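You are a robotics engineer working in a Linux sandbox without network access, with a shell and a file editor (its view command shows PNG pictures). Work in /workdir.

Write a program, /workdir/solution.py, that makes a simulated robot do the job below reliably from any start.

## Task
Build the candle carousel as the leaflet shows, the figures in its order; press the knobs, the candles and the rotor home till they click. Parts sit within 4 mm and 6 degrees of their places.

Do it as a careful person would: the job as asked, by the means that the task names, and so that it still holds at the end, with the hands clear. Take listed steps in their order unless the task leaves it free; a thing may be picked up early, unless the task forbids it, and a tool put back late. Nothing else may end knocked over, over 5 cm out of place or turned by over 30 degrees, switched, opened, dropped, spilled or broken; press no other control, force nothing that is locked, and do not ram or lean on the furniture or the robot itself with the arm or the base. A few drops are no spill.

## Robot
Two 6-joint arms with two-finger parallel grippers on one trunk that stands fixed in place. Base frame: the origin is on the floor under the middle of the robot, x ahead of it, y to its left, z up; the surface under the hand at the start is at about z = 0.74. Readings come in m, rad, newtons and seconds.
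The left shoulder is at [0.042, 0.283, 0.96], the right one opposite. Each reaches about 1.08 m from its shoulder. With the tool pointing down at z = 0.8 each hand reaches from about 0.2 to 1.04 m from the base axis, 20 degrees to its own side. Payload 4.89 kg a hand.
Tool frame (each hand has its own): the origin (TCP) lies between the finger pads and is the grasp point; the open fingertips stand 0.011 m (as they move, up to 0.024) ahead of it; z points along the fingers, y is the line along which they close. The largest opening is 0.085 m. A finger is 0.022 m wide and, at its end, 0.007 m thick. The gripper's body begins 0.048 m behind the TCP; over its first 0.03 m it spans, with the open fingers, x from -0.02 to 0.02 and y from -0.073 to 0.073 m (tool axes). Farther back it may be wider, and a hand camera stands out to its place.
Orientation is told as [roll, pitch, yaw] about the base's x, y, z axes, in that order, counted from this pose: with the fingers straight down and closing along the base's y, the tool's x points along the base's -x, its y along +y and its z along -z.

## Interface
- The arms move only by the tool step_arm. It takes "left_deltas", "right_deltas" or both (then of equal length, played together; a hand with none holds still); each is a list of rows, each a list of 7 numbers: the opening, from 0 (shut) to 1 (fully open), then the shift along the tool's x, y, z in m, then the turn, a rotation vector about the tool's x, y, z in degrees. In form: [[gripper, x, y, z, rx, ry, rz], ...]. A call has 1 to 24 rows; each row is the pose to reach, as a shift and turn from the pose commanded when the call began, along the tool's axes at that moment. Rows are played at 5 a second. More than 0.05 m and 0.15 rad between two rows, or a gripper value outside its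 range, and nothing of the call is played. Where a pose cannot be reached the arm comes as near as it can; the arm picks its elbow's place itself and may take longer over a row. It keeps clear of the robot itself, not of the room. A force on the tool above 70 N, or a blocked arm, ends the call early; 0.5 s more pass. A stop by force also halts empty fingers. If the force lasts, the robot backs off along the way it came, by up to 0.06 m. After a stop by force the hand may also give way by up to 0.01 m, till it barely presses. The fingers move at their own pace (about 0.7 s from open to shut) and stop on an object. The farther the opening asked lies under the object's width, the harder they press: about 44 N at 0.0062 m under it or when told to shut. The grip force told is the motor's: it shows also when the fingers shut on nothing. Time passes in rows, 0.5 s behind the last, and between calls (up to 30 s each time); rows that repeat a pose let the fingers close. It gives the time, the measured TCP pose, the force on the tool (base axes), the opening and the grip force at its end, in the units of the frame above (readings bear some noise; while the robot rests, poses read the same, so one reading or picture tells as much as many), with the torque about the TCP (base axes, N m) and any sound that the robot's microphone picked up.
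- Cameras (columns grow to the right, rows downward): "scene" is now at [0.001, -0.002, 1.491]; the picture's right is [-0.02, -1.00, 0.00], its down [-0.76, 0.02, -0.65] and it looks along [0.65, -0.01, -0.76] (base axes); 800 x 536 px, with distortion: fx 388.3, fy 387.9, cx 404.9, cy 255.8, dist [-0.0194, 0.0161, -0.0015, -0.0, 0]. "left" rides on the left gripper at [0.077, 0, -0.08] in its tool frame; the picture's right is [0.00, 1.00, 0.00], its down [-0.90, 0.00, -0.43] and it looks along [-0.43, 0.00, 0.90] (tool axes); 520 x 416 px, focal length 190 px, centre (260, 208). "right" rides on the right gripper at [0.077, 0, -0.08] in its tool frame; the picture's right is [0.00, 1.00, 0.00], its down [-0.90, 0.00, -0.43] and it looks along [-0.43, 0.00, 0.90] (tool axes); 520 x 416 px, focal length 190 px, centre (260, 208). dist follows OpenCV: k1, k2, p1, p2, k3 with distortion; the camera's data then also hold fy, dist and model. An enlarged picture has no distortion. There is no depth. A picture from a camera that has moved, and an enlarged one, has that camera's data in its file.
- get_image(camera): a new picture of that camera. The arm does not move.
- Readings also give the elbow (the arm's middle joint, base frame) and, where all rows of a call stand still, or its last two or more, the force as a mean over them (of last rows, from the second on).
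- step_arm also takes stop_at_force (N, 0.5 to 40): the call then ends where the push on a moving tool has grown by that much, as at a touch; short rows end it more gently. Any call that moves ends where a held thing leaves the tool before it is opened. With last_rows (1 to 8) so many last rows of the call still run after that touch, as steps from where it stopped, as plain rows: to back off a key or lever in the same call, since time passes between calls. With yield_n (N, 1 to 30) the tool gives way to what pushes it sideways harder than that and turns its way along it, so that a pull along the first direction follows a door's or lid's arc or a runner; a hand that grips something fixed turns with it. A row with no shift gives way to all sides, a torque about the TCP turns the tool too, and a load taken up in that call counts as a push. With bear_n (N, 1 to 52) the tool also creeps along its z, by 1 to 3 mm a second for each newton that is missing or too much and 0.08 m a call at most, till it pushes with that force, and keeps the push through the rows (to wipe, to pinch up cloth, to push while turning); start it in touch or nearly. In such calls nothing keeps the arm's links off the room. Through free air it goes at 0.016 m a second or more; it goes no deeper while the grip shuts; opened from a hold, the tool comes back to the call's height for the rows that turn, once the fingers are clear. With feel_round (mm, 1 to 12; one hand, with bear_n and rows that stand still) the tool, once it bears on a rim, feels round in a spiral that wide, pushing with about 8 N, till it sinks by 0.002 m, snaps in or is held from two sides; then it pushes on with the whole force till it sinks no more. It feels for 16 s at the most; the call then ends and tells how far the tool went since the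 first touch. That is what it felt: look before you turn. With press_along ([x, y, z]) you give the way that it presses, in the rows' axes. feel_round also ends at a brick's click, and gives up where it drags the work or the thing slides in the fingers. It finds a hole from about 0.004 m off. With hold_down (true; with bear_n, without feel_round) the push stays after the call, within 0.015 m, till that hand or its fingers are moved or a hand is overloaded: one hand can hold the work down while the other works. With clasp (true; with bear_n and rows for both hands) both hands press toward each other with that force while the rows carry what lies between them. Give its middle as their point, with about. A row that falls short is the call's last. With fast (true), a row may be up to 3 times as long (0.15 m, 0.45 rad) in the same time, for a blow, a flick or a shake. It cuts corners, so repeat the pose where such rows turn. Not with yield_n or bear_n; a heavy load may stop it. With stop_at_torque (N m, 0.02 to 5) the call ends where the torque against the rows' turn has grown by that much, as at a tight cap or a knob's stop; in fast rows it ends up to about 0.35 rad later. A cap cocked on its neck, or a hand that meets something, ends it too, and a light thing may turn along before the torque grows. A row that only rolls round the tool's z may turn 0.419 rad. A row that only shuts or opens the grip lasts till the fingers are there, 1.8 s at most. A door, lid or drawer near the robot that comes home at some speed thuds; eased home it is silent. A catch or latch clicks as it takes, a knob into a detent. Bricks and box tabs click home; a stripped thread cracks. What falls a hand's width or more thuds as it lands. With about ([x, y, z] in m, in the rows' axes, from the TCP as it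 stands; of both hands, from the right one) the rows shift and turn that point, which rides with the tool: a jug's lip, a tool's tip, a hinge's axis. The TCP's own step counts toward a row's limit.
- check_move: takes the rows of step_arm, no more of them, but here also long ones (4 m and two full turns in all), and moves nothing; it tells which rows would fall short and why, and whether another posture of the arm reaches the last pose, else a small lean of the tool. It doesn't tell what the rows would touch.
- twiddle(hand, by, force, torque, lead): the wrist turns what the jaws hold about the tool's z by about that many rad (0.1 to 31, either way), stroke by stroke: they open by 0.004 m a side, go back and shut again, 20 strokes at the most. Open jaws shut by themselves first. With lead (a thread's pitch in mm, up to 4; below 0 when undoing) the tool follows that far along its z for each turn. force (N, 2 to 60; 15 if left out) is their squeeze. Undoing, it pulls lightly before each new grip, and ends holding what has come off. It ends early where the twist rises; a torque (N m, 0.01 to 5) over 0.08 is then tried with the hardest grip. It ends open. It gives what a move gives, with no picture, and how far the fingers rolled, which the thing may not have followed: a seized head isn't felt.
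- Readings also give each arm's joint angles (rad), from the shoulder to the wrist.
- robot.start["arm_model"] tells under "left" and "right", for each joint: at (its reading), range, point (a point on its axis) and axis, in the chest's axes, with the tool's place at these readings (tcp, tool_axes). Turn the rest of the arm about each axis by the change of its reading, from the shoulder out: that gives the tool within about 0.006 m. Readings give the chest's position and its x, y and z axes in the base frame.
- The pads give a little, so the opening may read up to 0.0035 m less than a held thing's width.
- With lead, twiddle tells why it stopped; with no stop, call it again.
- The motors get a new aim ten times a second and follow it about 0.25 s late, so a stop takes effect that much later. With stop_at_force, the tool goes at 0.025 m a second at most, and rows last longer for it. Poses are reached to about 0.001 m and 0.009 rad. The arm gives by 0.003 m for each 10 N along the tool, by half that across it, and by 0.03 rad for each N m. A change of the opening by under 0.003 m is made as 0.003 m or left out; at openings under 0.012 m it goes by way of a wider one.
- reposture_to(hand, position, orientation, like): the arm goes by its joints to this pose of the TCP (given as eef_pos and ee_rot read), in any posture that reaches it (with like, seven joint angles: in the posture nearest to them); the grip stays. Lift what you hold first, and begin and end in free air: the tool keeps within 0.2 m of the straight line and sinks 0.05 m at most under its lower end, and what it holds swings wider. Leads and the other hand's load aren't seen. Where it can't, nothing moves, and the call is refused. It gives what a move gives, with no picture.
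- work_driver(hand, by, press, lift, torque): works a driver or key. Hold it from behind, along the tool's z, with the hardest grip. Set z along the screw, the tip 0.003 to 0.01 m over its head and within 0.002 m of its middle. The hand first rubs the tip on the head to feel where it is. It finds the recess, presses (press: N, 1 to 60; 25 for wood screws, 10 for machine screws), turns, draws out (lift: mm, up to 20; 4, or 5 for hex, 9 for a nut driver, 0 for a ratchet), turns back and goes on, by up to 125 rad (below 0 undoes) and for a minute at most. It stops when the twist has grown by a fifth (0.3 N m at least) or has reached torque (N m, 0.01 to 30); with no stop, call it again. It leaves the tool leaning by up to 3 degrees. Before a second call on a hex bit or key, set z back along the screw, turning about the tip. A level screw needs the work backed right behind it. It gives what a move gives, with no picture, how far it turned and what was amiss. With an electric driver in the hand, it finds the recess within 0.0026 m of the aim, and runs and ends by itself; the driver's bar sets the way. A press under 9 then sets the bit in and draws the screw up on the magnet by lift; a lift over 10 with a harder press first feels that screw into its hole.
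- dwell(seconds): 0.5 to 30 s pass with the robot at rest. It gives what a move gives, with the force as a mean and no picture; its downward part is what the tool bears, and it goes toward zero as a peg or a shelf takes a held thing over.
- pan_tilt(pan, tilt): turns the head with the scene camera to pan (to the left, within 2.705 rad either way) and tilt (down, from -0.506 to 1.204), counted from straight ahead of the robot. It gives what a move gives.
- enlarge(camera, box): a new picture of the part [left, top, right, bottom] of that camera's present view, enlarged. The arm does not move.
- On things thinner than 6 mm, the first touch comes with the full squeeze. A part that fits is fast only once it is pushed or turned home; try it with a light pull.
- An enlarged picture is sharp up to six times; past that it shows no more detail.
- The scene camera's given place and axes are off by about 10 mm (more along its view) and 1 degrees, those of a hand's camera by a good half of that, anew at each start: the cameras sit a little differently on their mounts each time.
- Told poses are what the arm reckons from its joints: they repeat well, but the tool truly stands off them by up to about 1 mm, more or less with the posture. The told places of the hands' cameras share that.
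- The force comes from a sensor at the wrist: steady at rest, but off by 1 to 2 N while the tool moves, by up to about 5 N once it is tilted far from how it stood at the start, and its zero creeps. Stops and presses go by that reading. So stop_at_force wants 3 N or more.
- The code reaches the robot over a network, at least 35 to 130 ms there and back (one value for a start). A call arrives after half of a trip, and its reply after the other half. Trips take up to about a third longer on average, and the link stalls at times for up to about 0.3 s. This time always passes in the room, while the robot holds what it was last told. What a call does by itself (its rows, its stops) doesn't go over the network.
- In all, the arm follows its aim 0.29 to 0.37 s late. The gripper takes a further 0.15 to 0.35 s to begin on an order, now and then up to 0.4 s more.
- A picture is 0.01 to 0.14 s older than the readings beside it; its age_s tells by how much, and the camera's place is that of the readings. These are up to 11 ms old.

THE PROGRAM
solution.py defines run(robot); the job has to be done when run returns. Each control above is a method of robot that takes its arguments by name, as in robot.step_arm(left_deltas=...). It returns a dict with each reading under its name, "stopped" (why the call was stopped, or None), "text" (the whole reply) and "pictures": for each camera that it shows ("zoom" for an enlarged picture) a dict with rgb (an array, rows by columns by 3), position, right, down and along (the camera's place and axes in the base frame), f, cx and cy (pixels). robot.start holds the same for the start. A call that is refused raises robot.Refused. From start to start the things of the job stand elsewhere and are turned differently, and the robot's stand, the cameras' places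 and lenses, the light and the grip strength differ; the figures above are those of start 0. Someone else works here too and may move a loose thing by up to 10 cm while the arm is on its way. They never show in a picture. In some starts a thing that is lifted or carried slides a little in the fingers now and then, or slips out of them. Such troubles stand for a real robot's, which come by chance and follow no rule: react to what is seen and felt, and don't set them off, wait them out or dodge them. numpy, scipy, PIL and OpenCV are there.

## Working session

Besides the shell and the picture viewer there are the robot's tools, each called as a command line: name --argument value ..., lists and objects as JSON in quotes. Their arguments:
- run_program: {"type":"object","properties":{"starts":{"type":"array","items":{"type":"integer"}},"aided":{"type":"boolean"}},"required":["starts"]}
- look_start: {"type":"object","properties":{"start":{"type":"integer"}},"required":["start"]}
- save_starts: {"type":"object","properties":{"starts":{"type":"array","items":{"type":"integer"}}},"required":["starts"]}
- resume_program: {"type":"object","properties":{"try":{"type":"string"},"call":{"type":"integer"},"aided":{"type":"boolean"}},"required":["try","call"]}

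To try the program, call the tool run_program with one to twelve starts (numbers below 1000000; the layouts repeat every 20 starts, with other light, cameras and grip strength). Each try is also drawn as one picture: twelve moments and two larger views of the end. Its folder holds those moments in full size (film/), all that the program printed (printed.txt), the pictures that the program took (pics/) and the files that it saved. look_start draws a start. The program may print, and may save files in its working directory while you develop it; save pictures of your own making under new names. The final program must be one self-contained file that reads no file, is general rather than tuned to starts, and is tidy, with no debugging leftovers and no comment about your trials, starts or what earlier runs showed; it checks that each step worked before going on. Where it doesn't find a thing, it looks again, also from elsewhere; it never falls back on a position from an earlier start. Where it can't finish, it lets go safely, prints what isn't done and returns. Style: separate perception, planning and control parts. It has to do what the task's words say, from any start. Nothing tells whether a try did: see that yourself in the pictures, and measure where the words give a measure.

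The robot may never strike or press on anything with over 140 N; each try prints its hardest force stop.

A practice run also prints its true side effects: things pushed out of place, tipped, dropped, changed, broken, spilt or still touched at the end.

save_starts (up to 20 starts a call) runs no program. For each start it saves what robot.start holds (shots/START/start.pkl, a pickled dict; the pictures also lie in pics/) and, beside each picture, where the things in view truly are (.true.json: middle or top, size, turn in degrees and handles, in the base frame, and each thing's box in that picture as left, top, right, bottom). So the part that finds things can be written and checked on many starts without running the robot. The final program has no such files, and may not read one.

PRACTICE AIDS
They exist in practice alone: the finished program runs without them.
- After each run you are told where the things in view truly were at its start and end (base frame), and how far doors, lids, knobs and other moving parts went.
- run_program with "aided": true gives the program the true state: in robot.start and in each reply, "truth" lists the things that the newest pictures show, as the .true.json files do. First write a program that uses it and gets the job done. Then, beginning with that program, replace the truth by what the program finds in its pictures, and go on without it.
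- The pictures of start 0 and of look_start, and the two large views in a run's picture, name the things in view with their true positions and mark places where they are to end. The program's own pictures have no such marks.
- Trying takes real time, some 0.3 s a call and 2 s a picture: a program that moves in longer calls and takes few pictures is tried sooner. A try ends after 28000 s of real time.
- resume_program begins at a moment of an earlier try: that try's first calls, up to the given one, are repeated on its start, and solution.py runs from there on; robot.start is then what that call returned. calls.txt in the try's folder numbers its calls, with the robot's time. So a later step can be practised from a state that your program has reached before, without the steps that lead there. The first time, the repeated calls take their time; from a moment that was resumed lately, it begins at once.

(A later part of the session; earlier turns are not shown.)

```bash
cd /workdir; cat src/vision.py src/search.py src/fallen.py
```

```text
from leaflet import *
# ======================================================================================
# Perception, part 1: views, and fitting a known shape to the edges in them.
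# ======================================================================================

SHAPE_DOUBT = 0.3 * MM
MOUNT_DOUBT = (0.006, 0.006, 0.01, 0.012, 0.012, 0.012)


class Camera:
    """A hand camera: its told mount, the correction found for it, and how it sees the table's colour."""

    def __init__(self, picture, tool):
        self.mount = inverse(tool) @ told_pose(picture)
        self.optics = picture["f"], picture["cx"], picture["cy"]
        self.size = picture["rgb"].shape[1::-1]
        self.correction = np.eye(4)
        self.table_tone = np.zeros(3)

    def box_around(self, tool, points, room):
        """The part of the picture that shows these points with some room (m) around them."""
        focal, cx, cy = self.optics
        local = transform(inverse(tool @ self.mount @ self.correction), points)
        depth = np.maximum(local[:, 2:], 0.02)
        pixels, pad = local[:, :2] / depth * focal + (cx, cy), focal * room / depth
        low, high = (pixels - pad).min(axis=0), (pixels + pad).max(axis=0)
        size = np.array(self.size, float)
        half = size / 2 * np.clip(((high - low) / size).max(), 1 / 6, 1)
        centre = np.clip((low + high) / 2, half, size - half)
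        return [int(round(value)) for value in (*(centre - half), *(centre + half))]


def told_pose(picture):
    left, _, right = np.linalg.svd(np.c_[picture["right"], picture["down"], picture["along"]])
    return make_pose(picture["position"], left @ right)


def tone_of(rgb):
    """Log brightness, log red / green and log green / blue."""
    logs = np.log(rgb.astype(np.float32) + 6)
    red, green, blue = logs[..., 0], logs[..., 1], logs[..., 2]
    return np.stack([logs.mean(axis=-1), red - green, green - blue], axis=-1)


def ramp(value, zero, one):
    return np.clip((value - zero) / (one - zero), 0, 1)


def lookup(image, pixels):
    """Bilinear samples of an image at an array of (column, row)."""
    flat = pixels.reshape(-1, 2).astype(np.float32)
    padded = np.zeros((-(-max(len(flat), 1) // 1024) * 1024, 2), np.float32)
    padded[:len(flat)] = flat
    samples = cv2.remap(image, padded.reshape(-1, 1024, 2), None, cv2.INTER_LINEAR, borderMode=cv2.BORDER_REPLICATE)
    return samples.reshape(len(padded), -1)[:len(flat)].reshape(pixels.shape[:-1] + image.shape[2:])


# Colours, told by their tone relative to the table top, which cancels the light and the camera's cast.
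COLOURS = {
    "red": lambda light, red, yellow: ramp(red, 0.4, 0.65),
    "green": lambda light, red, yellow: ramp(red, -0.3, -0.5),
    "white": lambda light, red, yellow: ramp(yellow, -0.06, -0.16) * ramp(red, 0.02, -0.05)
    * ramp(red, -0.45, -0.3) * ramp(light, -0.9, -0.6),
    "black": lambda light, red, yellow: ramp(light, -0.2, -0.55) * ramp(red + yellow, -0.12, -0.3),
    "walnut": lambda light, red, yellow: ramp(light, -0.12, -0.32) * ramp(red - 0.5 * yellow, 0.04, 0.12)
    * ramp(red, 0.85, 0.6),
    "brass": lambda light, red, yellow: ramp(yellow, 0.2, 0.5) * ramp(red, -0.4, -0.25),
    "beech": lambda light, red, yellow: ramp(red + yellow, 0.08, 0.25) * ramp(red, 0.55, 0.35),
    "pale": lambda light, red, yellow: ramp(light, -0.1, 0.35) * ramp(yellow, -0.32, -0.22),
    "paper": lambda light, red, yellow: ndimage.binary_fill_holes((red + yellow < -0.18) & (light > -1.2)),
    "table": lambda light, red, yellow: ramp(np.abs(red), 0.13, 0.08) * ramp(np.abs(yellow), 0.17, 0.11)
    * ramp(light, -0.9, -0.6),
}


class View:
    """One picture with the camera's place; the hand that carries the camera, and its load, hide part of it."""

    def __init__(self, picture, camera, opening, load=None):
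        self.rgb, self.camera, self.told = picture["rgb"], camera, told_pose(picture)
        self.focal = picture["f"]
        self.centre = np.array([picture["cx"], picture["cy"]]) - 0.5
        self.size = np.array(self.rgb.shape[1::-1])
        self.tool = self.told @ inverse(camera.mount)
        self.screens = [([block for block, _ in hand_blocks(opening) if block not in CAMERA_BLOCKS], self.tool)]
        if load:
            self.screens.append((load.kind.solids, self.tool @ load.pose))
        self.cache = {}
        self.masked = np.zeros(self.rgb.shape[:2], np.uint8)
        for solids, frame in self.screens:
            self.mask(solids, frame)

    @property
    def pose(self):
        return self.told @ self.camera.correction

    def project(self, points):
        local = transform(inverse(self.pose), points)
        return local[..., :2] / np.maximum(local[..., 2:], 1e-3) * self.focal + self.centre

    def shows(self, pixels, border=2):
        return np.all((pixels > border) & (pixels < self.size - 1 - border), axis=-1)

    def mask(self, solids, frame):
        """Takes the pixels that these solids cover out of the search for other things."""
        for solid in solids:
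            points = transform(frame, solid.shell)
            points = points[transform(inverse(self.pose), points)[:, 2] > 0.01]
            if len(points) > 2:
                hull = cv2.convexHull(np.round(self.project(points)).astype(np.int32))
                cv2.fillConvexPoly(self.masked, hull, 1)
                cv2.polylines(self.masked, [hull], True, 1, 3)

    def pixel_size(self, point):
        return max(transform(inverse(self.pose), point)[2], 0.02) / self.focal

    def smooth(self, blur):
        blur = round(2 * blur) / 2
        if blur not in self.cache:
            self.cache[blur] = cv2.GaussianBlur(np.log(self.rgb.astype(np.float32) + 25), (0, 0), blur)
        return self.cache[blur]

    def colour(self, name):
        if name not in self.cache:
            tone = tone_of(cv2.GaussianBlur(self.rgb, (0, 0), 0.8)) - self.camera.table_tone
            self.cache[name] = COLOURS[name](*np.moveaxis(tone, -1, 0)).astype(np.float32)
        return self.cache[name]

    def outline(self, kind, pose, others=()):
        """The visible edges of a thing, as points and tangents in its own frame."""
        place = self.pose[:3, 3]
        eye = transform(inverse(pose), place)
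        spacing = max(4 * self.pixel_size(transform(pose, kind.middle)), 0.6 * MM)
        points, tangents = map(np.vstack, zip(*(solid.edges(eye, spacing) for solid in kind.solids)))
        keep = self.shows(self.project(transform(pose, points)))
        points, tangents = points[keep], tangents[keep]
        screens = [(kind.solids, pose), *self.screens, *((other.kind.solids, other.pose) for other in others)]
        for (solids, frame), margin in zip(screens, [0.15 * MM] + [-0.4 * MM] * len(screens)):
            into = inverse(frame)
            keep = ~hidden_by(solids, transform(into @ pose, points), transform(into, place), margin)
            points, tangents = points[keep], tangents[keep]
        return points, tangents

    def normals(self, points, tangents):
        run = unit(self.project(points + 0.1 * MM * tangents) - self.project(points))
        return np.stack([run[..., 1], -run[..., 0]], axis=-1)

    def match(self, points, tangents, reach):
        """Finds an edge within `reach` pixels of each point.

        Gives how each point's image moves across its edge as the point moves, the gaps, and the contrasts.
        """
        pixels, normals = self.project(points), self.normals(points, tangents)
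        offsets = np.arange(-np.ceil(2 * reach) - 3, np.ceil(2 * reach) + 4) / 2
        across = pixels[:, None] + offsets[:, None] * normals[:, None]
        along = normals[:, None, ::-1] * (1.5, -1.5)
        profile = sum(lookup(self.smooth(1.0), across + k * along) for k in (-1, 0, 1)) / 3
        slope, offsets = np.linalg.norm(profile[:, 2:] - profile[:, :-2], axis=-1), offsets[1:-1]
        peaks = (slope[:, 1:-1] >= slope[:, :-2]) & (slope[:, 1:-1] >= slope[:, 2:])
        merit = np.sqrt(slope[:, 1:-1]) * peaks * np.exp(-(offsets[1:-1] / reach) ** 2)
        rows, best = np.arange(len(points)), merit.argmax(axis=1) + 1
        before, peak, after = (slope[rows, best + k] for k in (-1, 0, 1))
        gaps = offsets[best] + 0.25 * np.clip((before - after) / np.minimum(before - 2 * peak + after, -1e-9), -2, 2)
        return self.motion(points, normals), gaps, ramp(peak * (merit.max(axis=1) > 0), 0.012, 0.045)

    def motion(self, points, directions):
        """How fast each point's image moves in its direction as the point moves along x, y and z."""
        slant = np.sum(directions * (self.project(points) - self.centre), axis=1, keepdims=True) / self.focal
        depth = transform(inverse(self.pose), points)[:, 2:]
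        return np.c_[directions, -slant] @ self.pose[:3, :3].T * self.focal / depth


@dataclass(eq=False)
class Thing:
    """A thing at a pose; quality is the share of its visible outline that was found on edges."""
    kind: Kind
    pose: np.ndarray
    quality: float = 1.0

    @property
    def middle(self):
        return transform(self.pose, self.kind.middle)

    @property
    def cloud(self):
        return transform(self.pose, self.kind.cloud)


def shifts(*vectors):
    """Ways in which a pose may be off, as rows of (shift, turn), each one standard deviation long."""
    return np.c_[np.array(vectors, float), np.zeros((len(vectors), 3))]


def turns(pose, pivot, *vectors):
    return np.c_[np.cross(vectors, pose[:3, 3] - pivot), np.array(vectors, float)]


def best_aligned(kind, poses, views, step, others=(), pull=0.0):
    """Of nearby poses, `step` metres apart, the one whose outline lies on the most edges, with its score.

    pull: the share of its score that a pose loses for each metre that it is from the middle one.
    """
    poses = np.array(poses)
    nominal, scores = poses[len(poses) // 2], np.zeros(len(poses))
    for view in views:
        points, tangents = view.outline(kind, nominal, others)
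        if len(points) < 8:
            continue
        pick = np.linspace(0, len(points) - 1, min(len(points), 220)).astype(int)
        points, tangents = points[pick], tangents[pick]
        blur = np.clip(0.45 * step / view.pixel_size(transform(nominal, kind.middle)), 1.0, 5.0)
        image = view.smooth(blur)
        for chunk in np.array_split(np.arange(len(poses)), len(poses) // 1500 + 1):
            axes = poses[chunk, :3, :3].transpose(0, 2, 1)
            world = points @ axes + poses[chunk, None, :3, 3]
            pixels, normals = view.project(world), blur * view.normals(world, tangents @ axes)
            across, along = (np.linalg.norm(lookup(image, pixels + d) - lookup(image, pixels - d), axis=-1)
                             for d in (normals, normals[..., ::-1] * (1, -1)))
            contrast = np.maximum(across - along, 0)
            scores[chunk] += np.sum(contrast / (contrast + 0.12) * view.shows(pixels), axis=1)
    scores = (scores + 1) * (1 - pull * np.linalg.norm((poses - nominal)[:, :3] @ np.r_[kind.middle, 1], axis=1))
    return scores.max(), poses[scores.argmax()]


def edge_equations(view, pose, outline, reach):
    """Weighted least-squares rows for a shift and turn of the pose, and how many points sit on edges."""
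    points, tangents = transform(pose, outline[0]), outline[1] @ pose[:3, :3].T
    doubt = SHAPE_DOUBT / view.pixel_size(points.mean(axis=0))
    reach = max(reach, 1.5 * doubt)
    motion, gaps, contrast = view.match(points, tangents, reach)
    weights = contrast / (1 + (gaps / (0.35 * reach)) ** 2) * min(1.0, 60 / len(points)) / (0.6 ** 2 + doubt ** 2)
    rows = np.c_[motion, np.cross(points - pose[:3, 3], motion)]
    return rows, gaps, weights, np.sum(contrast * ramp(np.abs(gaps) / max(1.0, 0.7 * doubt), 1.8, 1.0))


def fit(thing, views, freedom, start=None, slack=1.5 * MM, others=()):
    """Refines a thing's pose on the edges, within `freedom` of its present pose."""
    pose = thing.pose if start is None else start
    state = np.linalg.lstsq(freedom.T, offset(thing.pose, pose), rcond=None)[0]
    for round_, share in enumerate((1, 1, 0.7, 0.5, 0.35, 0.25, 0.2, 0.2)):
        if round_ in (0, 3):
            outlines = [(view, view.outline(thing.kind, pose, others)) for view in views]
            outlines = [(view, outline) for view, outline in outlines if len(outline[0]) >= 8]
        system, pull, found = np.eye(len(state)), -state, 0.0
        for view, outline in outlines:
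            reach = np.clip(share * slack / view.pixel_size(transform(pose, thing.kind.middle)), 2.0, 14.0)
            rows, gaps, weights, hits = edge_equations(view, pose, outline, reach)
            rows = rows @ freedom.T
            system, pull, found = system + rows.T * weights @ rows, pull + rows.T @ (weights * gaps), found + hits
        step = np.linalg.solve(system, pull)
        state, pose = state + step, nudged(pose, step @ freedom)
    return Thing(thing.kind, pose, found / max(sum(len(outline[0]) for _, outline in outlines), 1))


def pose_grid(pose, *sweeps):
    """Poses around one pose; each sweep is (row of shift and turn for one step, steps to either side)."""
    ranges = [np.arange(-count, count + 1) for _, count in sweeps]
    steps = np.array(list(itertools.product(*ranges))) @ np.array([row for row, _ in sweeps])
    poses = np.tile(np.eye(4), (len(steps), 1, 1))
    poses[:, :3, :3] = Rotation.from_rotvec(steps[:, 3:]).as_matrix() @ pose[:3, :3]
    poses[:, :3, 3] = pose[:3, 3] + steps[:, :3]
    return poses


def point_equations(view, pose, points, targets):
    """Least-squares rows, gaps and weights that bring points of a thing onto given pixels."""
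    points, directions = np.tile(transform(pose, points), (2, 1)), np.repeat(np.eye(2), len(points), axis=0)
    motion = view.motion(points, directions)
    gaps = np.sum((np.tile(targets, (2, 1)) - view.project(points)) * directions, axis=1)
    return np.c_[motion, np.cross(points - pose[:3, 3], motion)], gaps, np.ones(len(gaps))


def calibration_step(prior, pose, equations, height_doubt):
    """One step toward the camera mounts and the base pose that meet each (view, rows, gaps, weights)."""
    cameras = list(dict.fromkeys(view.camera for view, *_ in equations))
    doubts = np.r_[0.02, 0.02, height_doubt, 0.001, 0.001, 0.05, np.tile(MOUNT_DOUBT, len(cameras))]
    system = np.eye(len(doubts))
    pull = -np.concatenate([offset(prior, pose), *(offset(np.eye(4), each.correction) for each in cameras)]) / doubts
    for view, rows, gaps, weights in equations:
        axes, lever = view.pose[:3, :3], pose[:3, 3] - view.pose[:3, 3]
        own = -np.c_[rows[:, :3] @ axes, (rows[:, 3:] + np.cross(lever, rows[:, :3])) @ axes]
        rows = np.hstack([rows, *(own * (each is view.camera) for each in cameras)]) * doubts
        system, pull = system + rows.T * weights @ rows, pull + rows.T @ (weights * gaps)
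    steps = (np.linalg.solve(system, pull) * doubts).reshape(-1, 6)
    for camera, step in zip(cameras, steps[1:]):
        camera.correction = camera.correction @ nudged(np.eye(4), step)
    return nudged(pose, steps[0])


def calibrate(views, base, slack, height_doubt, sightings=()):
    """Finds the cameras' true mounts, with the base's pose, from views of the base from several sides.

    sightings: (view, the base where that view shows it), to start from if a mount is far off.
    """
    pose, points = base.pose, circle(70, 25) * MM
    targets = [(view, view.project(transform(seen.pose, points))) for view, seen in sightings]
    for _ in range(3 if targets else 0):
        equations = [(view, *point_equations(view, pose, points, pixels)) for view, pixels in targets]
        pose = calibration_step(base.pose, pose, equations, height_doubt)
    for round_, share in enumerate((1, 1, 0.7, 0.5, 0.3, 0.2, 0.1, 0.1, 0.1, 0.1)):
        if round_ in (0, 4):
            outlines = [(view, view.outline(BASE, pose)) for view in views]
            outlines = [(view, outline) for view, outline in outlines if len(outline[0]) >= 40]
        reaches = [np.clip(share * slack / view.pixel_size(pose[:3, 3]), 2.0, 10.0) for view, _ in outlines]
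        found = [(view, *edge_equations(view, pose, outline, reach)) for (view, outline), reach in zip(outlines, reaches)]
        pose = calibration_step(base.pose, pose, [each[:4] for each in found], height_doubt)
    return Thing(BASE, pose, sum(each[4] for each in found) / max(sum(len(outline[0]) for _, outline in outlines), 1))
from vision import *
# ======================================================================================
# Perception, part 2: searching the table for things.
# ======================================================================================

TABLE_HEIGHT = 0.74
WORK_AREA = np.array([(0.2, -0.75), (1.15, 0.75)])


def table_grid(area, spacing, height):
    xs, ys = (np.arange(low, high, spacing) for low, high in area.T)
    return np.stack(np.meshgrid(xs, ys, [height], indexing="ij"), axis=-1)[:, :, 0]


def table_tone(views):
    """The commonest tone in the middle of the table."""
    grid = table_grid(np.array([(0.35, -0.45), (0.85, 0.45)]), 0.01, TABLE_HEIGHT)
    pixels = [view.project(grid) for view in views]
    tones = np.vstack([tone_of(lookup(view.rgb, at[view.shows(at)])) for view, at in zip(views, pixels)])
    tone = np.median(tones, axis=0)
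    for _ in range(6):
        tone = np.median(tones[np.all(np.abs(tones - tone) < (0.4, 0.08, 0.1), axis=1)], axis=0)
    return tone


def colour_sums(name, points, views):
    """How much of a colour the views see at each point, and how many of them see the point."""
    total, count = np.zeros((2, *points.shape[:-1]), np.float32)
    for view in views:
        pixels = view.project(points)
        seen = view.shows(pixels)
        seen[seen] = lookup(view.masked, pixels[seen]) == 0
        total[seen] += lookup(view.colour(name), pixels[seen])
        count += seen
    return total, count


def colour_scores(kind, poses, views):
    """How well the colours fit a thing of this kind at each pose: 1 at best, 0 on the bare table."""
    def share(name, points):
        world = (points * MM) @ poses[:, :3, :3].transpose(0, 2, 1) + poses[:, None, :3, 3]
        total, count = colour_sums(name, world, views)
        return total / (count + 0.06 * np.sqrt(len(views))), count > 0

    marks = np.mean([share(*mark)[0].mean(axis=1) for mark in kind.marks], axis=0)
    spill, seen = share(*kind.margins)
    return marks - spill.sum(axis=1) / np.maximum(seen.sum(axis=1), 1)


@functools.lru_cache
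def lying_pose(kind):
    """How a round part lies on its side: its top toward x, its middle over the origin."""
    weight = np.average(kind.cloud[:, 2], weights=np.hypot(*kind.cloud[:, :2].T)) * UP
    choices = [turn([0, angle * DEG, 0]) for angle in np.arange(80, 110, 0.25)]
    axes = max(choices, key=lambda axes: ((kind.cloud - weight) @ axes[2]).min())
    return make_pose(-(axes @ kind.middle) * (1, 1, 0) - UP * (kind.cloud @ axes[2]).min(), axes)


def resting_poses(kind, lying, spacing):
    """The ways in which a thing can rest with its middle over the origin."""
    if lying:
        count = int(np.clip(np.pi * kind.height / spacing, 16, 72))
        return np.array([upright((0, 0, 0), yaw) @ lying_pose(kind) for yaw in np.arange(count) * 2 * np.pi / count])
    period = 2 * np.pi / max(kind.symmetry, 1)
    count = int(period * kind.radius / spacing / 1.5) if kind.symmetry and not kind.wheel else 1
    return np.array([upright((0, 0, 0), yaw) for yaw in np.arange(count) * period / count])


def candidates(kind, lying, views, floor, area=WORK_AREA, limit=6):
    """The places where the colours look most like a thing of this kind, as (score, pose), best first."""
    spacing = np.clip(kind.radius / 10, 3 * MM, 20 * MM)
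    rests = resting_poses(kind, lying, spacing)
    marks, margins = (transform(rests[0], points * MM) for _, points in (kind.marks[0], kind.margins))
    core, rim = (points[np.hypot(*points[:, :2].T).argmin()] for points in (marks, margins))
    grid = table_grid(area, spacing, floor)
    total, count = colour_sums(kind.marks[0][0], grid + UP * core[2], views)
    inside = ndimage.maximum_filter(total / (count + 0.1), 2 * round(np.hypot(*core[:2]) / spacing) + 1)
    outside = ndimage.minimum_filter(total / (count + 0.1), 2 * round(np.hypot(*rim[:2]) / spacing) + 5)
    spots = grid[inside - outside > 0.3]
    if not len(spots):
        return []
    poses = np.tile(rests, (len(spots), 1, 1, 1))
    poses[:, :, :3, 3] += spots[:, None]
    poses = poses.reshape(-1, 4, 4)
    scores = np.concatenate([colour_scores(kind, chunk, views) for chunk in np.array_split(poses, len(poses) // 4000 + 1)])
    middles, found = poses[:, :3, :3] @ kind.middle + poses[:, :3, 3], []
    while len(found) < limit and scores.max() > 0.1:
        best = scores.argmax()
        found.append((scores[best], poses[best]))
        scores[np.linalg.norm(middles - middles[best], axis=1) < max(kind.radius, kind.height / 2 * lying, 15 * MM)] = 0
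    return found


def lies(pose):
    return lean_of(pose) > 45 * DEG


def aligned(kind, pose, views, reach, others=(), turn_known=True):
    """The pose slid over the table by up to `reach`, and turned, till its outline lies on edges."""
    step, middle = reach / 3, transform(pose, kind.middle)
    slides = [(row, 3) for row in shifts((step, 0, 0), (0, step, 0))]
    if not (kind.symmetry or lies(pose)):
        return best_aligned(kind, pose_grid(pose, *slides), views, step, others)[1]
    swing = min(step / max(kind.radius, kind.height / 2), 8 * DEG)
    sweep = (turns(pose, middle, UP * swing)[0], 3)
    pose = best_aligned(kind, pose_grid(pose, *slides, sweep), views, step, others)[1]
    if kind.wheel and not turn_known:
        sweep = (np.r_[0, 0, 0, UP * 2.5 * DEG], 4)
        starts = [pose @ upright((0, 0, 0), yaw) for yaw in np.arange(0, 2 * np.pi / kind.symmetry, 22.5 * DEG)]
        slides = [(row / 2, 1) for row, _ in slides]
        pose = max((best_aligned(kind, pose_grid(start, *slides, sweep), views, step, others) for start in starts),
                   key=lambda found: found[0])[1]
    return pose


def table_freedom(thing, reach):
    """How a thing that rests on a level surface may be off."""
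    freedom = shifts((reach, 0, 0), (0, reach, 0), (0, 0, 1.2 * MM))
    if thing.kind.symmetry or lies(thing.pose):
        freedom = np.vstack([freedom, turns(thing.pose, thing.middle, UP * 10 * DEG)])
    return freedom


def sharpen(thing, views, reach, others=(), turn_known=True):
    """Measures a resting thing that is within `reach` of where it is thought to be."""
    start = Thing(thing.kind, aligned(thing.kind, thing.pose, views, reach, others, turn_known))
    return fit(start, views, table_freedom(start, reach), slack=reach / 2, others=others)


def nearest_turn(thing, pose):
    """Of the poses in which a thing looks the same, the one that is turned most like this pose."""
    yaw = heading((inverse(thing.pose) @ pose)[:3, 0])
    return thing.pose @ upright((0, 0, 0), yaw - wrap(yaw, 2 * np.pi / thing.kind.symmetry))


def find_base(cameras, views):
    """Finds the base and uses it to correct the cameras' mounts."""
    for camera in cameras:
        camera.table_tone = table_tone([view for view in views if view.camera is camera])
    for _, rough in candidates(BASE, False, views, TABLE_HEIGHT, limit=3):
        sightings = []
        for camera in cameras:
            own = [view for view in views if view.camera is camera]
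            camera.correction = np.eye(4)
            base = Thing(BASE, aligned(BASE, rough, own, 18 * MM, turn_known=False))
            for slack in (12 * MM, 4 * MM):
                base = calibrate(own, base, slack, 0.3 * MM)
            sightings += [(view, base) for view in own if view.shows(view.project(base.middle))]
        for _, seen in sightings:
            seen.pose = nearest_turn(seen, base.pose)
        base = calibrate(views, base, 3 * MM, 0.3 * MM, sightings)
        if base.quality > 0.7:
            return base
    return None


def recalibrate(views, base):
    """Corrects a camera's mount anew, from close views of the base."""
    sightings = []
    for view in views:
        sweeps = [(row, 4) for row in shifts(*np.eye(3) * 3 * MM)]
        start = Thing(BASE, best_aligned(BASE, pose_grid(base.pose, *sweeps), [view], 3 * MM)[1])
        seen = fit(start, [view], np.diag([0.005] * 3 + [0.02] * 3), slack=3 * MM)
        if seen.quality > 0.7:
            sightings.append((view, seen))
    return calibrate(views, base, 2 * MM, 2 * MM, sightings)


def table_top(views, floor):
    """A grid over the table's plane, and which of its points are on the table."""
    grid = table_grid(WORK_AREA + [(-0.1, -0.25), (0.1, 0.25)], 5 * MM, floor)
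    total, count = colour_sums("table", grid, views)
    labels, _ = ndimage.label(ndimage.binary_opening(total > 0.6 * count + 0.1, iterations=2))
    bare = labels == np.bincount(labels[labels > 0]).argmax()
    hull = cv2.convexHull(cv2.findNonZero(bare.astype(np.uint8)))
    return grid, cv2.fillConvexPoly(np.zeros(bare.shape, np.uint8), hull, 1) > 0


def find_stands(views, grid, on_table):
    """The leaflet stands: oblongs of paper on the table, with a sheet that leans one way or the other."""
    total, count = colour_sums("paper", grid, views)
    paper = ndimage.binary_opening(ndimage.binary_fill_holes((total > 0.6 * count) & on_table), np.ones((9, 9)))
    found, stands = [], []
    for contour in cv2.findContours(paper.astype(np.uint8), cv2.RETR_EXTERNAL, cv2.CHAIN_APPROX_NONE)[0]:
        columns, rows = cv2.approxPolyDP(contour, 2.5, True)[:, 0].T
        corners = grid[rows, columns]
        for start, end in zip(corners, np.roll(corners, 1, axis=0)):
            if np.linalg.norm(end - start) < 0.15:
                continue
            for corner, other, side in itertools.product((start, end), (start, end), (-1, 1)):
                along = unit(other - corner)
                middle = corner + STAND_PLATE.half[1] * along + STAND_PLATE.half[0] * side * np.cross(UP, along)
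                pose = upright(middle, heading(along) + np.pi / 2)
                covered = STAND_PLATE.distance(transform(inverse(pose), grid[::3, ::3])) < 1 * MM
                if along.any() and covered.any() and paper[::3, ::3][covered].mean() > 0.6:
                    found += [sharpen(Thing(STAND, pose @ upright((0, 0, 0), half)), views, 15 * MM)
                              for half in (0, np.pi)]
    for stand in sorted(found, key=lambda stand: -stand.quality):
        if stand.quality > 0.65 and all(np.linalg.norm(stand.middle - other.middle) > 0.4 for other in stands):
            stands.append(stand)
    return stands


def find_part(kind, views, floor, postures, area=WORK_AREA, others=(), tries=3):
    """The likeliest thing of this kind that rests on the table in one of the postures (lying or not)."""
    found = []
    for lying in postures:
        for _, rough in candidates(kind, lying, views, floor, area, tries):
            ends = (0, np.pi) if lying else (0,)
            middle = make_pose(transform(rough, kind.middle))
            for yaw in ends:
                pose = middle @ upright((0, 0, 0), yaw) @ inverse(middle) @ rough
                thing = sharpen(Thing(kind, pose), views, max(6 * MM, kind.radius / 7), others, turn_known=False)
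                found.append((likeness(thing, views), thing))
    score, thing = max(found, key=lambda pair: pair[0], default=(0, None))
    return thing if score > 0.25 else None


def likeness(thing, views):
    return thing.quality * colour_scores(thing.kind, thing.pose[None], views)[0]


def find_clutter(views, grid, on_table):
    """Points that fill whatever else stands on the table: no view sees the table's colour through them."""
    total, count = colour_sums("table", grid + UP * 3 * MM, views)
    covered = ndimage.binary_opening((total < 0.35 * count) & ndimage.binary_erosion(on_table, iterations=3))
    layer, points = grid[::2, ::2][covered[::2, ::2]] + UP * 3 * MM, [np.zeros((0, 3))]
    for _ in range(20):
        points.append(layer)
        layer = layer + UP * 15 * MM
        total, count = colour_sums("table", layer, views)
        layer = layer[total < 0.35 * count]
    return np.vstack([*points, *(each + UP * 12 * MM for each in points)])
from search import *


def find_fallen(kind, views, scene):
    return None
```

```bash
cd /workdir; cat src/scene.py src/kinematics.py src/arm.py
```

```text
from fallen import *
# ======================================================================================
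# Perception, part 4: keeping track of the build, the loose parts and what a hand holds.
# ======================================================================================

SEEN = 0.5


def drift(kind, first, second):
    """How far a thing's ends (and its rim, unless it is round) lie apart in two poses."""
    ends = np.array([0 * UP, kind.height * UP] + [(kind.radius, 0, 0)] * bool(kind.symmetry))
    return np.linalg.norm(transform(first, ends) - transform(second, ends), axis=1).max()


def is_in_view(thing, views, others):
    return sum(len(view.outline(thing.kind, thing.pose, others)[0]) for view in views) >= 25


def measure_resting(part, views, others):
    """Measures a loose part from close by; a tall one may lean, and one that lies may be propped up."""
    pose, kind = part.pose, part.kind
    if kind is KNOB and lies(pose):
        starts = [nudged(pose, turns(pose, part.middle, UP * yaw)[0]) for yaw in np.arange(8) * np.pi / 4]
        part = max((sharpen(Thing(kind, start), views, 6 * MM, others) for start in starts), key=lambda seen: seen.quality)
    else:
        part = sharpen(part, views, 6 * MM, others)
    level = unit(np.cross(part.pose[:3, 2], UP)) if lies(pose) else None
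    leans = [level * DEG] if lies(pose) else np.eye(3)[:2] * (0.5 * DEG if kind in (SPINDLE, POST, CANDLE) else 0.05 * DEG)
    return fit(part, views, np.vstack([table_freedom(part, MM), turns(part.pose, part.middle, *leans)]), others=others)


def measure_seated(part, views, others, proud, sway):
    """Measures a built part, which may be turned and, if `proud`, not be down; a tall one's top may be `sway` off."""
    kind, pose, foot = part.kind, part.pose, part.pose[:3, 3]
    x, y, z = pose[:3, :3].T
    if kind in (SPINDLE, POST):
        swing = 2 * MM / kind.height
        sweeps = [(row, round(sway / (2 * MM))) for row in turns(pose, foot, x * swing, y * swing)]
        pose = best_aligned(kind, pose_grid(pose, *sweeps), views, 2 * MM, others, pull=3)[1]
    else:
        sweeps = zip(shifts(x * MM, y * MM, z * MM), (2, 2, 12 * proud))
        pose = best_aligned(kind, pose_grid(pose, *sweeps), views, MM, others, pull=3)[1]
    lean = {TURNTABLE: 2.0, BEARING: 0.1}.get(kind, 1.0) * DEG
    freedom = np.vstack([shifts(x * 0.5 * MM, y * 0.5 * MM, z * (0.5 if proud else 0.05) * MM),
                         turns(pose, pose[:3, 3], x * lean, y * lean, z * (3 if kind.symmetry else 0.01) * DEG)])
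    return fit(Thing(kind, pose), views, freedom, slack=2.5 * MM, others=others)


def peg_height(turntable, peg, view, others):
    """How high a peg (a point of the turntable) is in a view from the side; the turntable tips easily."""
    pose = turntable.pose
    outward = unit(pose[:3, :3] @ (peg * (1, 1, 0)))
    tips = turns(pose, pose[:3, 3], np.cross(UP, outward) * 0.8 * DEG, outward * DEG)
    sweeps = zip(np.vstack([tips, shifts(outward * MM)]), (12, 2, 2))
    return transform(best_aligned(TURNTABLE, pose_grid(pose, *sweeps), [view], 0.7 * MM, others)[1], peg)[2]


def settled_in_hand(part, grasp_point):
    """A part's pose in the tool's frame once the pads have turned it flush and centred it."""
    closing = part.pose[1, :3]
    if part.kind is CROSSBAR:
        flush = np.array([0, np.sign(closing[1]), 0])
    else:
        flush = unit(closing * ((0, 0, 1) if abs(closing[2]) > 0.7 else (1, 1, 0)))
    axes = part.pose[:3, :3] @ turn(np.cross(flush, closing))
    return make_pose(transform(part.pose, grasp_point) * (1, 0, 1) - axes @ grasp_point, axes)


def measure_gripped(load, view):
    """Measures a part (given in the tool's frame) that the pads have shut on, but not yet lifted."""
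    part = Thing(load.kind, view.tool @ load.pose)
    x, y, z, pivot = view.tool[:3].T
    spin = 4 * DEG if part.kind.wheel else 0.2 * DEG
    freedom = np.vstack([shifts(np.cross(y, UP) * MM, y * 0.2 * MM, UP * 0.05 * MM),
                         turns(part.pose, pivot, y * 0.2 * DEG, np.cross(y, UP) * 0.2 * DEG),
                         turns(part.pose, part.middle, UP * spin)])
    seen = fit(part, [view], freedom, slack=2 * MM)
    return Thing(load.kind, inverse(view.tool) @ seen.pose, seen.quality)


def measure_held(load, view):
    """Measures a carried part (given in the tool's frame), which may have slid and swung between the pads."""
    part, (x, y, z, pivot) = Thing(load.kind, view.tool @ load.pose), view.tool[:3].T
    pivot = pivot + 12 * MM * z

    def refined(start, play):
        freedom = np.vstack([shifts(x * play, y * 0.1 * MM, z * play),
                             turns(start, pivot, x * 0.2 * DEG, y * play / 0.03, z * 0.2 * DEG)])
        return fit(part, [view], freedom, start)

    swing = np.clip(1.2 * MM / np.linalg.norm(part.cloud - pivot, axis=1).max(), 0.5 * DEG, 3 * DEG)
    sweeps = zip(np.vstack([shifts(x * MM, z * MM), turns(part.pose, pivot, y * swing)]), (8, 12, 8))
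    still = refined(part.pose, 0.1 * MM)
    slid = refined(best_aligned(part.kind, pose_grid(part.pose, *sweeps), [view], 1.2 * MM, pull=5)[1], 2 * MM)
    seen = slid if slid.quality > still.quality + 0.15 else still
    if load.kind is CROSSBAR:
        seen = fit(seen, [view], turns(seen.pose, pivot, y * 2 * DEG))
    return Thing(load.kind, inverse(view.tool) @ seen.pose, seen.quality)


class Scene:
    """What is known of the table: the base, the parts built onto it (by step), the loose parts and the rest."""

    def __init__(self, base):
        self.base, self.floor = base, base.pose[2, 3]
        self.built, self.pressed, self.loose = {}, {}, []
        self.rack, self.stands = None, []
        self.clutter = self.places = np.zeros((0, 3))

    @property
    def open_steps(self):
        return [step for step in LEAFLET if step not in self.built or step.clicks and step not in self.pressed]

    @property
    def racked(self):
        return [part for part in self.loose if self.rack and not lies(part.pose)
                and RACK.hull.distance(transform(inverse(self.rack.pose), part.pose[:3, 3])) < 0]

    @property
    def things(self):
        return [self.base, *self.built.values(), *self.loose, *self.stands, *([self.rack] if self.rack else [])]

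    @property
    def build_cloud(self):
        return np.vstack([thing.cloud for thing in (self.base, *self.built.values())])

    @property
    def wanted(self):
        """The kinds of the parts that are still to be built in, but whose place is not known."""
        known = Counter(part.kind for part in self.loose)
        return list((Counter(step.kind for step in LEAFLET if step not in self.built) - known).elements())

    def near(self, point, reach, *besides):
        return [thing for thing in self.things if thing not in besides
                and np.linalg.norm((thing.middle - point)[:2]) < reach + thing.kind.radius]

    def obstacles(self, *besides, sway=True):
        things = [thing for thing in self.things if thing not in besides]
        if sway and SPINDLE_STEP in self.built and CROSSBAR_STEP not in self.built:
            things.append(Thing(SWAY, self.seat(SPINDLE_STEP)))
        if all(step in self.built for step in FIGURE_STEPS):
            things.append(Thing(ROUND, self.built[TURNTABLE_STEP].pose))
        return cKDTree(np.vstack([self.clutter, *(thing.cloud for thing in things)]))

    # ---- the build

    def seat(self, step):
        """Where a step's part belongs, given how its host stands."""
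        host = self.built[step.host] if step.host else self.base
        seat = host.pose @ upright(np.array(step.place) * MM)
        return upright(seat[:3, 3], heading(seat[:3, 0])) if step is SPINDLE_STEP else seat

    def move(self, host, pose):
        """Moves the base (host None) or a built part, with all that it carries."""
        thing = self.built[host] if host else self.base
        change = pose @ inverse(thing.pose)
        thing.pose = pose
        for step, part in self.built.items():
            if step.host is host:
                self.move(step, change @ part.pose)

    def undo(self, host):
        """Strikes a step, and those that rest on it, from the built ones."""
        for step in [step for step in self.built if step.host is host]:
            self.undo(step)
        self.pressed.pop(host, None)
        return self.built.pop(host)

    def measure_base(self, views):
        """Measures the base anew; tells whether it was found, or None if the views do not show its place."""
        views = [view for view in views if view.shows(view.project(self.base.cloud)).mean() > 0.5]
        if not views:
            return None
        seen = sharpen(self.base, views, 4 * MM, self.near(self.base.middle, 0.15, self.base))
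        if seen.quality > SEEN:
            self.move(None, seen.pose)
        return bool(seen.quality > SEEN)

    def measure_built(self, step, views, proud=False):
        """Measures a built part anew; tells whether it was found, or None if the views do not show its place."""
        part, sway = self.built[step], (28 if step is SPINDLE_STEP else 8) * MM
        others = self.near(self.base.middle, 0.15, part)
        if step is SPINDLE_STEP and CROSSBAR_STEP in self.built:
            self.move(step, self.seat(step))
            sway = 2 * MM
        if not is_in_view(part, views, others):
            return None
        if part.kind.wheel:
            self.move(step, self.turned(step, views, others))
        seen = measure_seated(part, views, others, proud, sway)
        if seen.quality > SEEN:
            self.move(step, seen.pose)
        return bool(seen.quality > SEEN)

    def turned(self, step, views, others):
        """The turntable's or the rotor's pose after it may have turned by itself; figures tell by how much."""
        part = self.built[step]
        figures = [figure for figure in self.built if figure.host is step]
        if not figures:
            return nearest_turn(Thing(part.kind, aligned(part.kind, part.pose, views, 3 * MM, others, False)), part.pose)
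        poses = np.array([part.pose @ upright((0, 0, 0), yaw) for yaw in np.arange(0, 360, 2) * DEG])
        scores = sum(colour_scores(figure.kind, poses @ upright(np.array(figure.place) * MM), views) for figure in figures)
        return poses[ndimage.gaussian_filter1d(scores, 3, mode="wrap").argmax()]

    def is_home(self, step):
        """Whether a built part is down on its seat and stands straight on it."""
        error = inverse(self.seat(step)) @ self.built[step].pose
        return np.hypot(*error[:2, 3]) < 3 * MM and abs(error[2, 3]) < 2.5 * MM and lean_of(error) < 7 * DEG

    def review_build(self, views):
        """Measures the whole build anew; parts that are not home count as loose, or as lost if they are not seen."""
        if self.measure_base(views) is False:
            base = find_part(BASE, views, self.floor, [False], others=self.stands, tries=2)
            if base:
                self.move(None, nearest_turn(base, self.base.pose))
        for step in LEAFLET:
            found = self.measure_built(step, views, proud=True) if step in self.built else None
            if found and self.is_home(step):
                self.settle(step)
            elif found is not None:
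                part = self.undo(step)
                self.loose += [part] * found

    def settle(self, step):
        """Takes a part that is home to be exactly as high as its seat."""
        seat, pose = self.seat(step), self.built[step].pose
        self.move(step, shifted(pose, -seat[:3, 2] * (inverse(seat) @ pose)[2, 3]))

    # ---- the table

    @staticmethod
    def mask(views, things):
        for view, thing in itertools.product(views, things):
            view.mask(thing.kind.solids, thing.pose)

    def take_stock(self, views):
        """Brings everything on the table up to date, from views that cover it."""
        grid, on_table = table_top(views, self.floor)
        self.stands = find_stands(views, grid, on_table)
        self.mask(views, [self.base, *self.built.values(), *self.stands])
        self.find_rack(views)
        self.loose = [part for part in self.loose if part.quality and part in self.racked or self.is_still_there(part, views)]
        self.mask(views, self.things)
        for kind in sorted(self.wanted, key=lambda kind: -kind.radius):
            self.add(find_part(kind, views, self.floor, [kind is KNOB], others=self.stands), views)
        self.places = grid[::4, ::4][ndimage.binary_erosion(on_table, iterations=24)[::4, ::4]]
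        clutter = find_clutter(views, grid, on_table)
        known = cKDTree(np.vstack([thing.cloud[:, :2] for thing in (self.base, *self.built.values(), *self.loose)]))
        self.clutter = clutter[known.query(clutter[:, :2])[0] > 10 * MM]

    def is_still_there(self, thing, views):
        return sharpen(thing, views, 3 * MM, self.near(thing.middle, 0.2, thing)).quality > 0.6

    def find_rack(self, views):
        if self.rack and self.is_still_there(self.rack, views):
            return
        rack = find_part(RACK, views, self.floor, [False], others=self.stands, tries=2)
        if rack and self.rack:
            for part in self.racked:
                part.pose = rack.pose @ inverse(self.rack.pose) @ part.pose
        elif rack:
            self.loose += [Thing(kind, rack.pose @ upright(np.r_[place, RACK_FLOOR] * MM))
                           for kind in (SPINDLE, POST, CANDLE) for place in RACK_PLACES[kind.name]]
        self.rack = rack or self.rack

    def add(self, part, views):
        if part:
            self.loose.append(part)
            self.mask(views, [part])
from scene import *
# ======================================================================================
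# Planning, part 1: the arm's postures.
# ======================================================================================

# Beyond these joint angles, or with its wrist nearer to the trunk, an arm may meet the robot itself.
SELF_CLEAR_LIMITS = (0.87, np.inf, 2.65, 4.1, np.inf, np.inf)
TRUNK_ROOM = 0.2


class Kinematics:
    """Elbow-up postures of one arm, measured from the model that the robot tells."""

    def __init__(self, model, chest):
        points, axes = np.array(model["point"]) + chest, np.array(model["axis"])
        self.root, self.side = points[0], np.sign(points[0, 1])
        self.upper_arm, self.forearm = (np.linalg.norm(np.cross(points[b] - points[a], axes[1]))
                                        for a, b in ((1, 3), (3, 4)))
        self.offset = (points[6] - points[0]) @ axes[1]
        self.wrist = abs((points[6] - points[5]) @ axes[5])
        self.tool = abs((model["tcp"] + chest - points[5]) @ axes[6])
        self.limits = np.delete(np.array(model["range"]), 2, axis=0) + (0.12, -0.12)
        self.limits[:, 1] = np.minimum(self.limits[:, 1], SELF_CLEAR_LIMITS)

    def posture(self, pose):
        """Joint angles and points along the middle of the links for a tool pose, or None if out of reach."""
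        along = pose[:3, 2]
        centre = pose[:3, 3] - self.tool * along
        span = np.linalg.norm((centre - self.root)[:2])
        if span < 2 * abs(self.offset) or np.hypot(*centre[:2]) < TRUNK_ROOM:
            return None
        azimuth = heading(centre - self.root) - np.arcsin(self.offset / span)
        ahead, across = about_z(azimuth).T[:2]
        if abs(along @ across) > 0.82:
            return None
        swivel = unit(np.cross(along, across))
        wrist = centre - self.wrist * swivel - self.offset * across
        out, rise = (wrist - self.root) @ ahead, (wrist - self.root)[2]
        cosine = (out ** 2 + rise ** 2 - self.upper_arm ** 2 - self.forearm ** 2) / (2 * self.upper_arm * self.forearm)
        if abs(cosine) > 0.97:
            return None
        bend = np.arccos(cosine)
        lift = np.arctan2(out, rise) - np.arctan2(self.forearm * np.sin(bend), self.upper_arm + self.forearm * cosine)
        joints = np.array([-self.side * azimuth, lift, bend, lift + bend + np.arctan2(swivel[2], swivel @ ahead),
                           np.arccos(-self.side * along @ across),
                           -self.side * np.arctan2(swivel @ pose[:3, 1], -swivel @ pose[:3, 0])])
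        if np.any(joints < self.limits[:, 0]) or np.any(joints > self.limits[:, 1]):
            return None
        elbow = self.root + self.upper_arm * (np.sin(lift) * ahead + np.cos(lift) * UP)
        inward = np.sign(self.offset) * across
        knee = centre - self.wrist * swivel
        links = [(elbow, wrist), (wrist - 0.03 * inward, knee), (knee - 0.035 * swivel, centre),
                 (centre - 0.035 * along, centre + 0.06 * along)]
        return joints, np.vstack([np.linspace(start, end, count) for (start, end), count in zip(links, (14, 7, 6, 4))])
from planner import *
# ======================================================================================
# Control, part 1: one arm.
# ======================================================================================

FULL_OPENING = 0.085
ROWS_PER_CALL = 24
LIGHT_PUSH = 1.4


class Trouble(Exception):
    """Something did not go as planned, so that the step has to be tried anew; `place` is where to look."""

    def __init__(self, message, place=None):
        super().__init__(message)
        self.place = place


class Arm:
    """Plays paths, keeps track of the commanded pose (`aim`) and of what it holds, and takes pictures."""

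    def __init__(self, robot, name):
        self.robot, self.name = robot, name
        self.clicked = False
        self.read(robot.start)
        self.aim, self.opening = self.pose, FULL_OPENING
        self.kinematics = Kinematics(robot.start["arm_model"][name], np.array(robot.start["chest position"]))
        self.camera = Camera(robot.start["pictures"][name], self.pose)
        self.load = self.load_width = self.taken_from = None
        self.parked, self.failed_at = False, []

    @property
    def effort(self):
        return 0.3 * self.parked

    @property
    def carried(self):
        """The load where it is now."""
        return Thing(self.load.kind, self.pose @ self.load.pose)

    def read(self, reply):
        axes = Rotation.from_euler("xyz", reply[f"{self.name}_ee_rot"]).as_matrix() @ tool_axes(0)
        self.pose = make_pose(reply[f"{self.name}_eef_pos"], axes)
        self.force = np.array(reply[f"{self.name}_wrist_force"])
        self.width = reply[f"{self.name}_width"]
        for sound in re.findall(r"snap|click|pop", str(reply.get("heard"))):
            self.clicked = sound != "pop"

    def deltas(self, poses):
        steps = [inverse(self.aim) @ pose for pose in poses]
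        rows = [[self.opening / FULL_OPENING, *step[:3, 3], *turn_vector(step[:3, :3]) / DEG] for step in steps]
        return {f"{self.name}_deltas": np.array(rows).tolist()}

    def play(self, poses, **options):
        """Plays one row for each pose; tells whether all of them ran."""
        for first in range(0, len(poses), ROWS_PER_CALL):
            chunk = poses[first:first + ROWS_PER_CALL]
            reply = self.robot.step_arm(**self.deltas(chunk), **options)
            self.read(reply)
            felt = reply["stopped"] and "as much as was asked" in reply["stopped"]
            self.aim = self.got_to(chunk[-1]) if felt else self.pose if reply["stopped"] else chunk[-1]
            if self.load and (self.width < 0.45 * self.load_width or "left the tool" in str(reply["stopped"])):
                part, self.load = self.carried, None
                raise Trouble(f"the {part.kind.name} slipped out of the fingers", part.middle)
            if reply["stopped"]:
                return False
        return True

    def got_to(self, end):
        """The pose on the way from the aim to `end` that the tool has come to."""
        run = (end - self.aim)[:3, 3]
        return between(self.aim, end, (self.pose - self.aim)[:3, 3] @ run / max(run @ run, 1e-12))

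    def move(self, *corners, stride=0.04):
        """Moves through free air and comes to rest."""
        arrived = self.play(rows_along([self.aim, *corners], stride) + [corners[-1]])
        miss = np.linalg.norm((self.pose - self.aim)[:3, 3])
        self.aim = between(self.aim, self.pose, 0.25 if miss < 2 * MM else 1.0)
        if not arrived or miss > 5 * MM:
            raise Trouble("the arm did not arrive")

    def feel(self, goal, stride, force):
        """Moves straight toward a pose till something pushes back; tells whether it got there."""
        before, way = self.force, unit((goal - self.aim)[:3, 3])
        arrived = self.play(rows_along([self.aim, goal], stride, stride / 0.1), stop_at_force=force)
        return arrived and (before - self.force) @ way < force / 2

    def steady(self, goal, point):
        """Nudges the tool so that a point that rides with it comes nearer to where the goal has it."""
        for _ in range(2):
            miss = transform(goal, point) - transform(self.pose, point)
            if np.hypot(*miss[:2]) > 0.45 * MM:
                self.play([shifted(self.aim, 0.8 * miss * (1, 1, 0.5))])

    def sink(self, way, steps):
        """Goes on in small steps, and stops after the first that meets a light push; tells whether none did."""
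        before = self.force
        for _ in range(steps):
            self.play([shifted(self.aim, way / steps)])
            if (before - self.force) @ unit(way) > LIGHT_PUSH:
                return False
        return True

    def set_fingers(self, opening):
        self.opening = opening
        self.play([self.aim])

    def view(self, box, through_load=False):
        picture = self.robot.enlarge(camera=self.name, box=box)["pictures"]["zoom"]
        return View(picture, self.camera, self.width, None if through_load else self.load)

    def look_at(self, points, room, through_load=False):
        return self.view(self.camera.box_around(self.pose, points, room), through_load)
```

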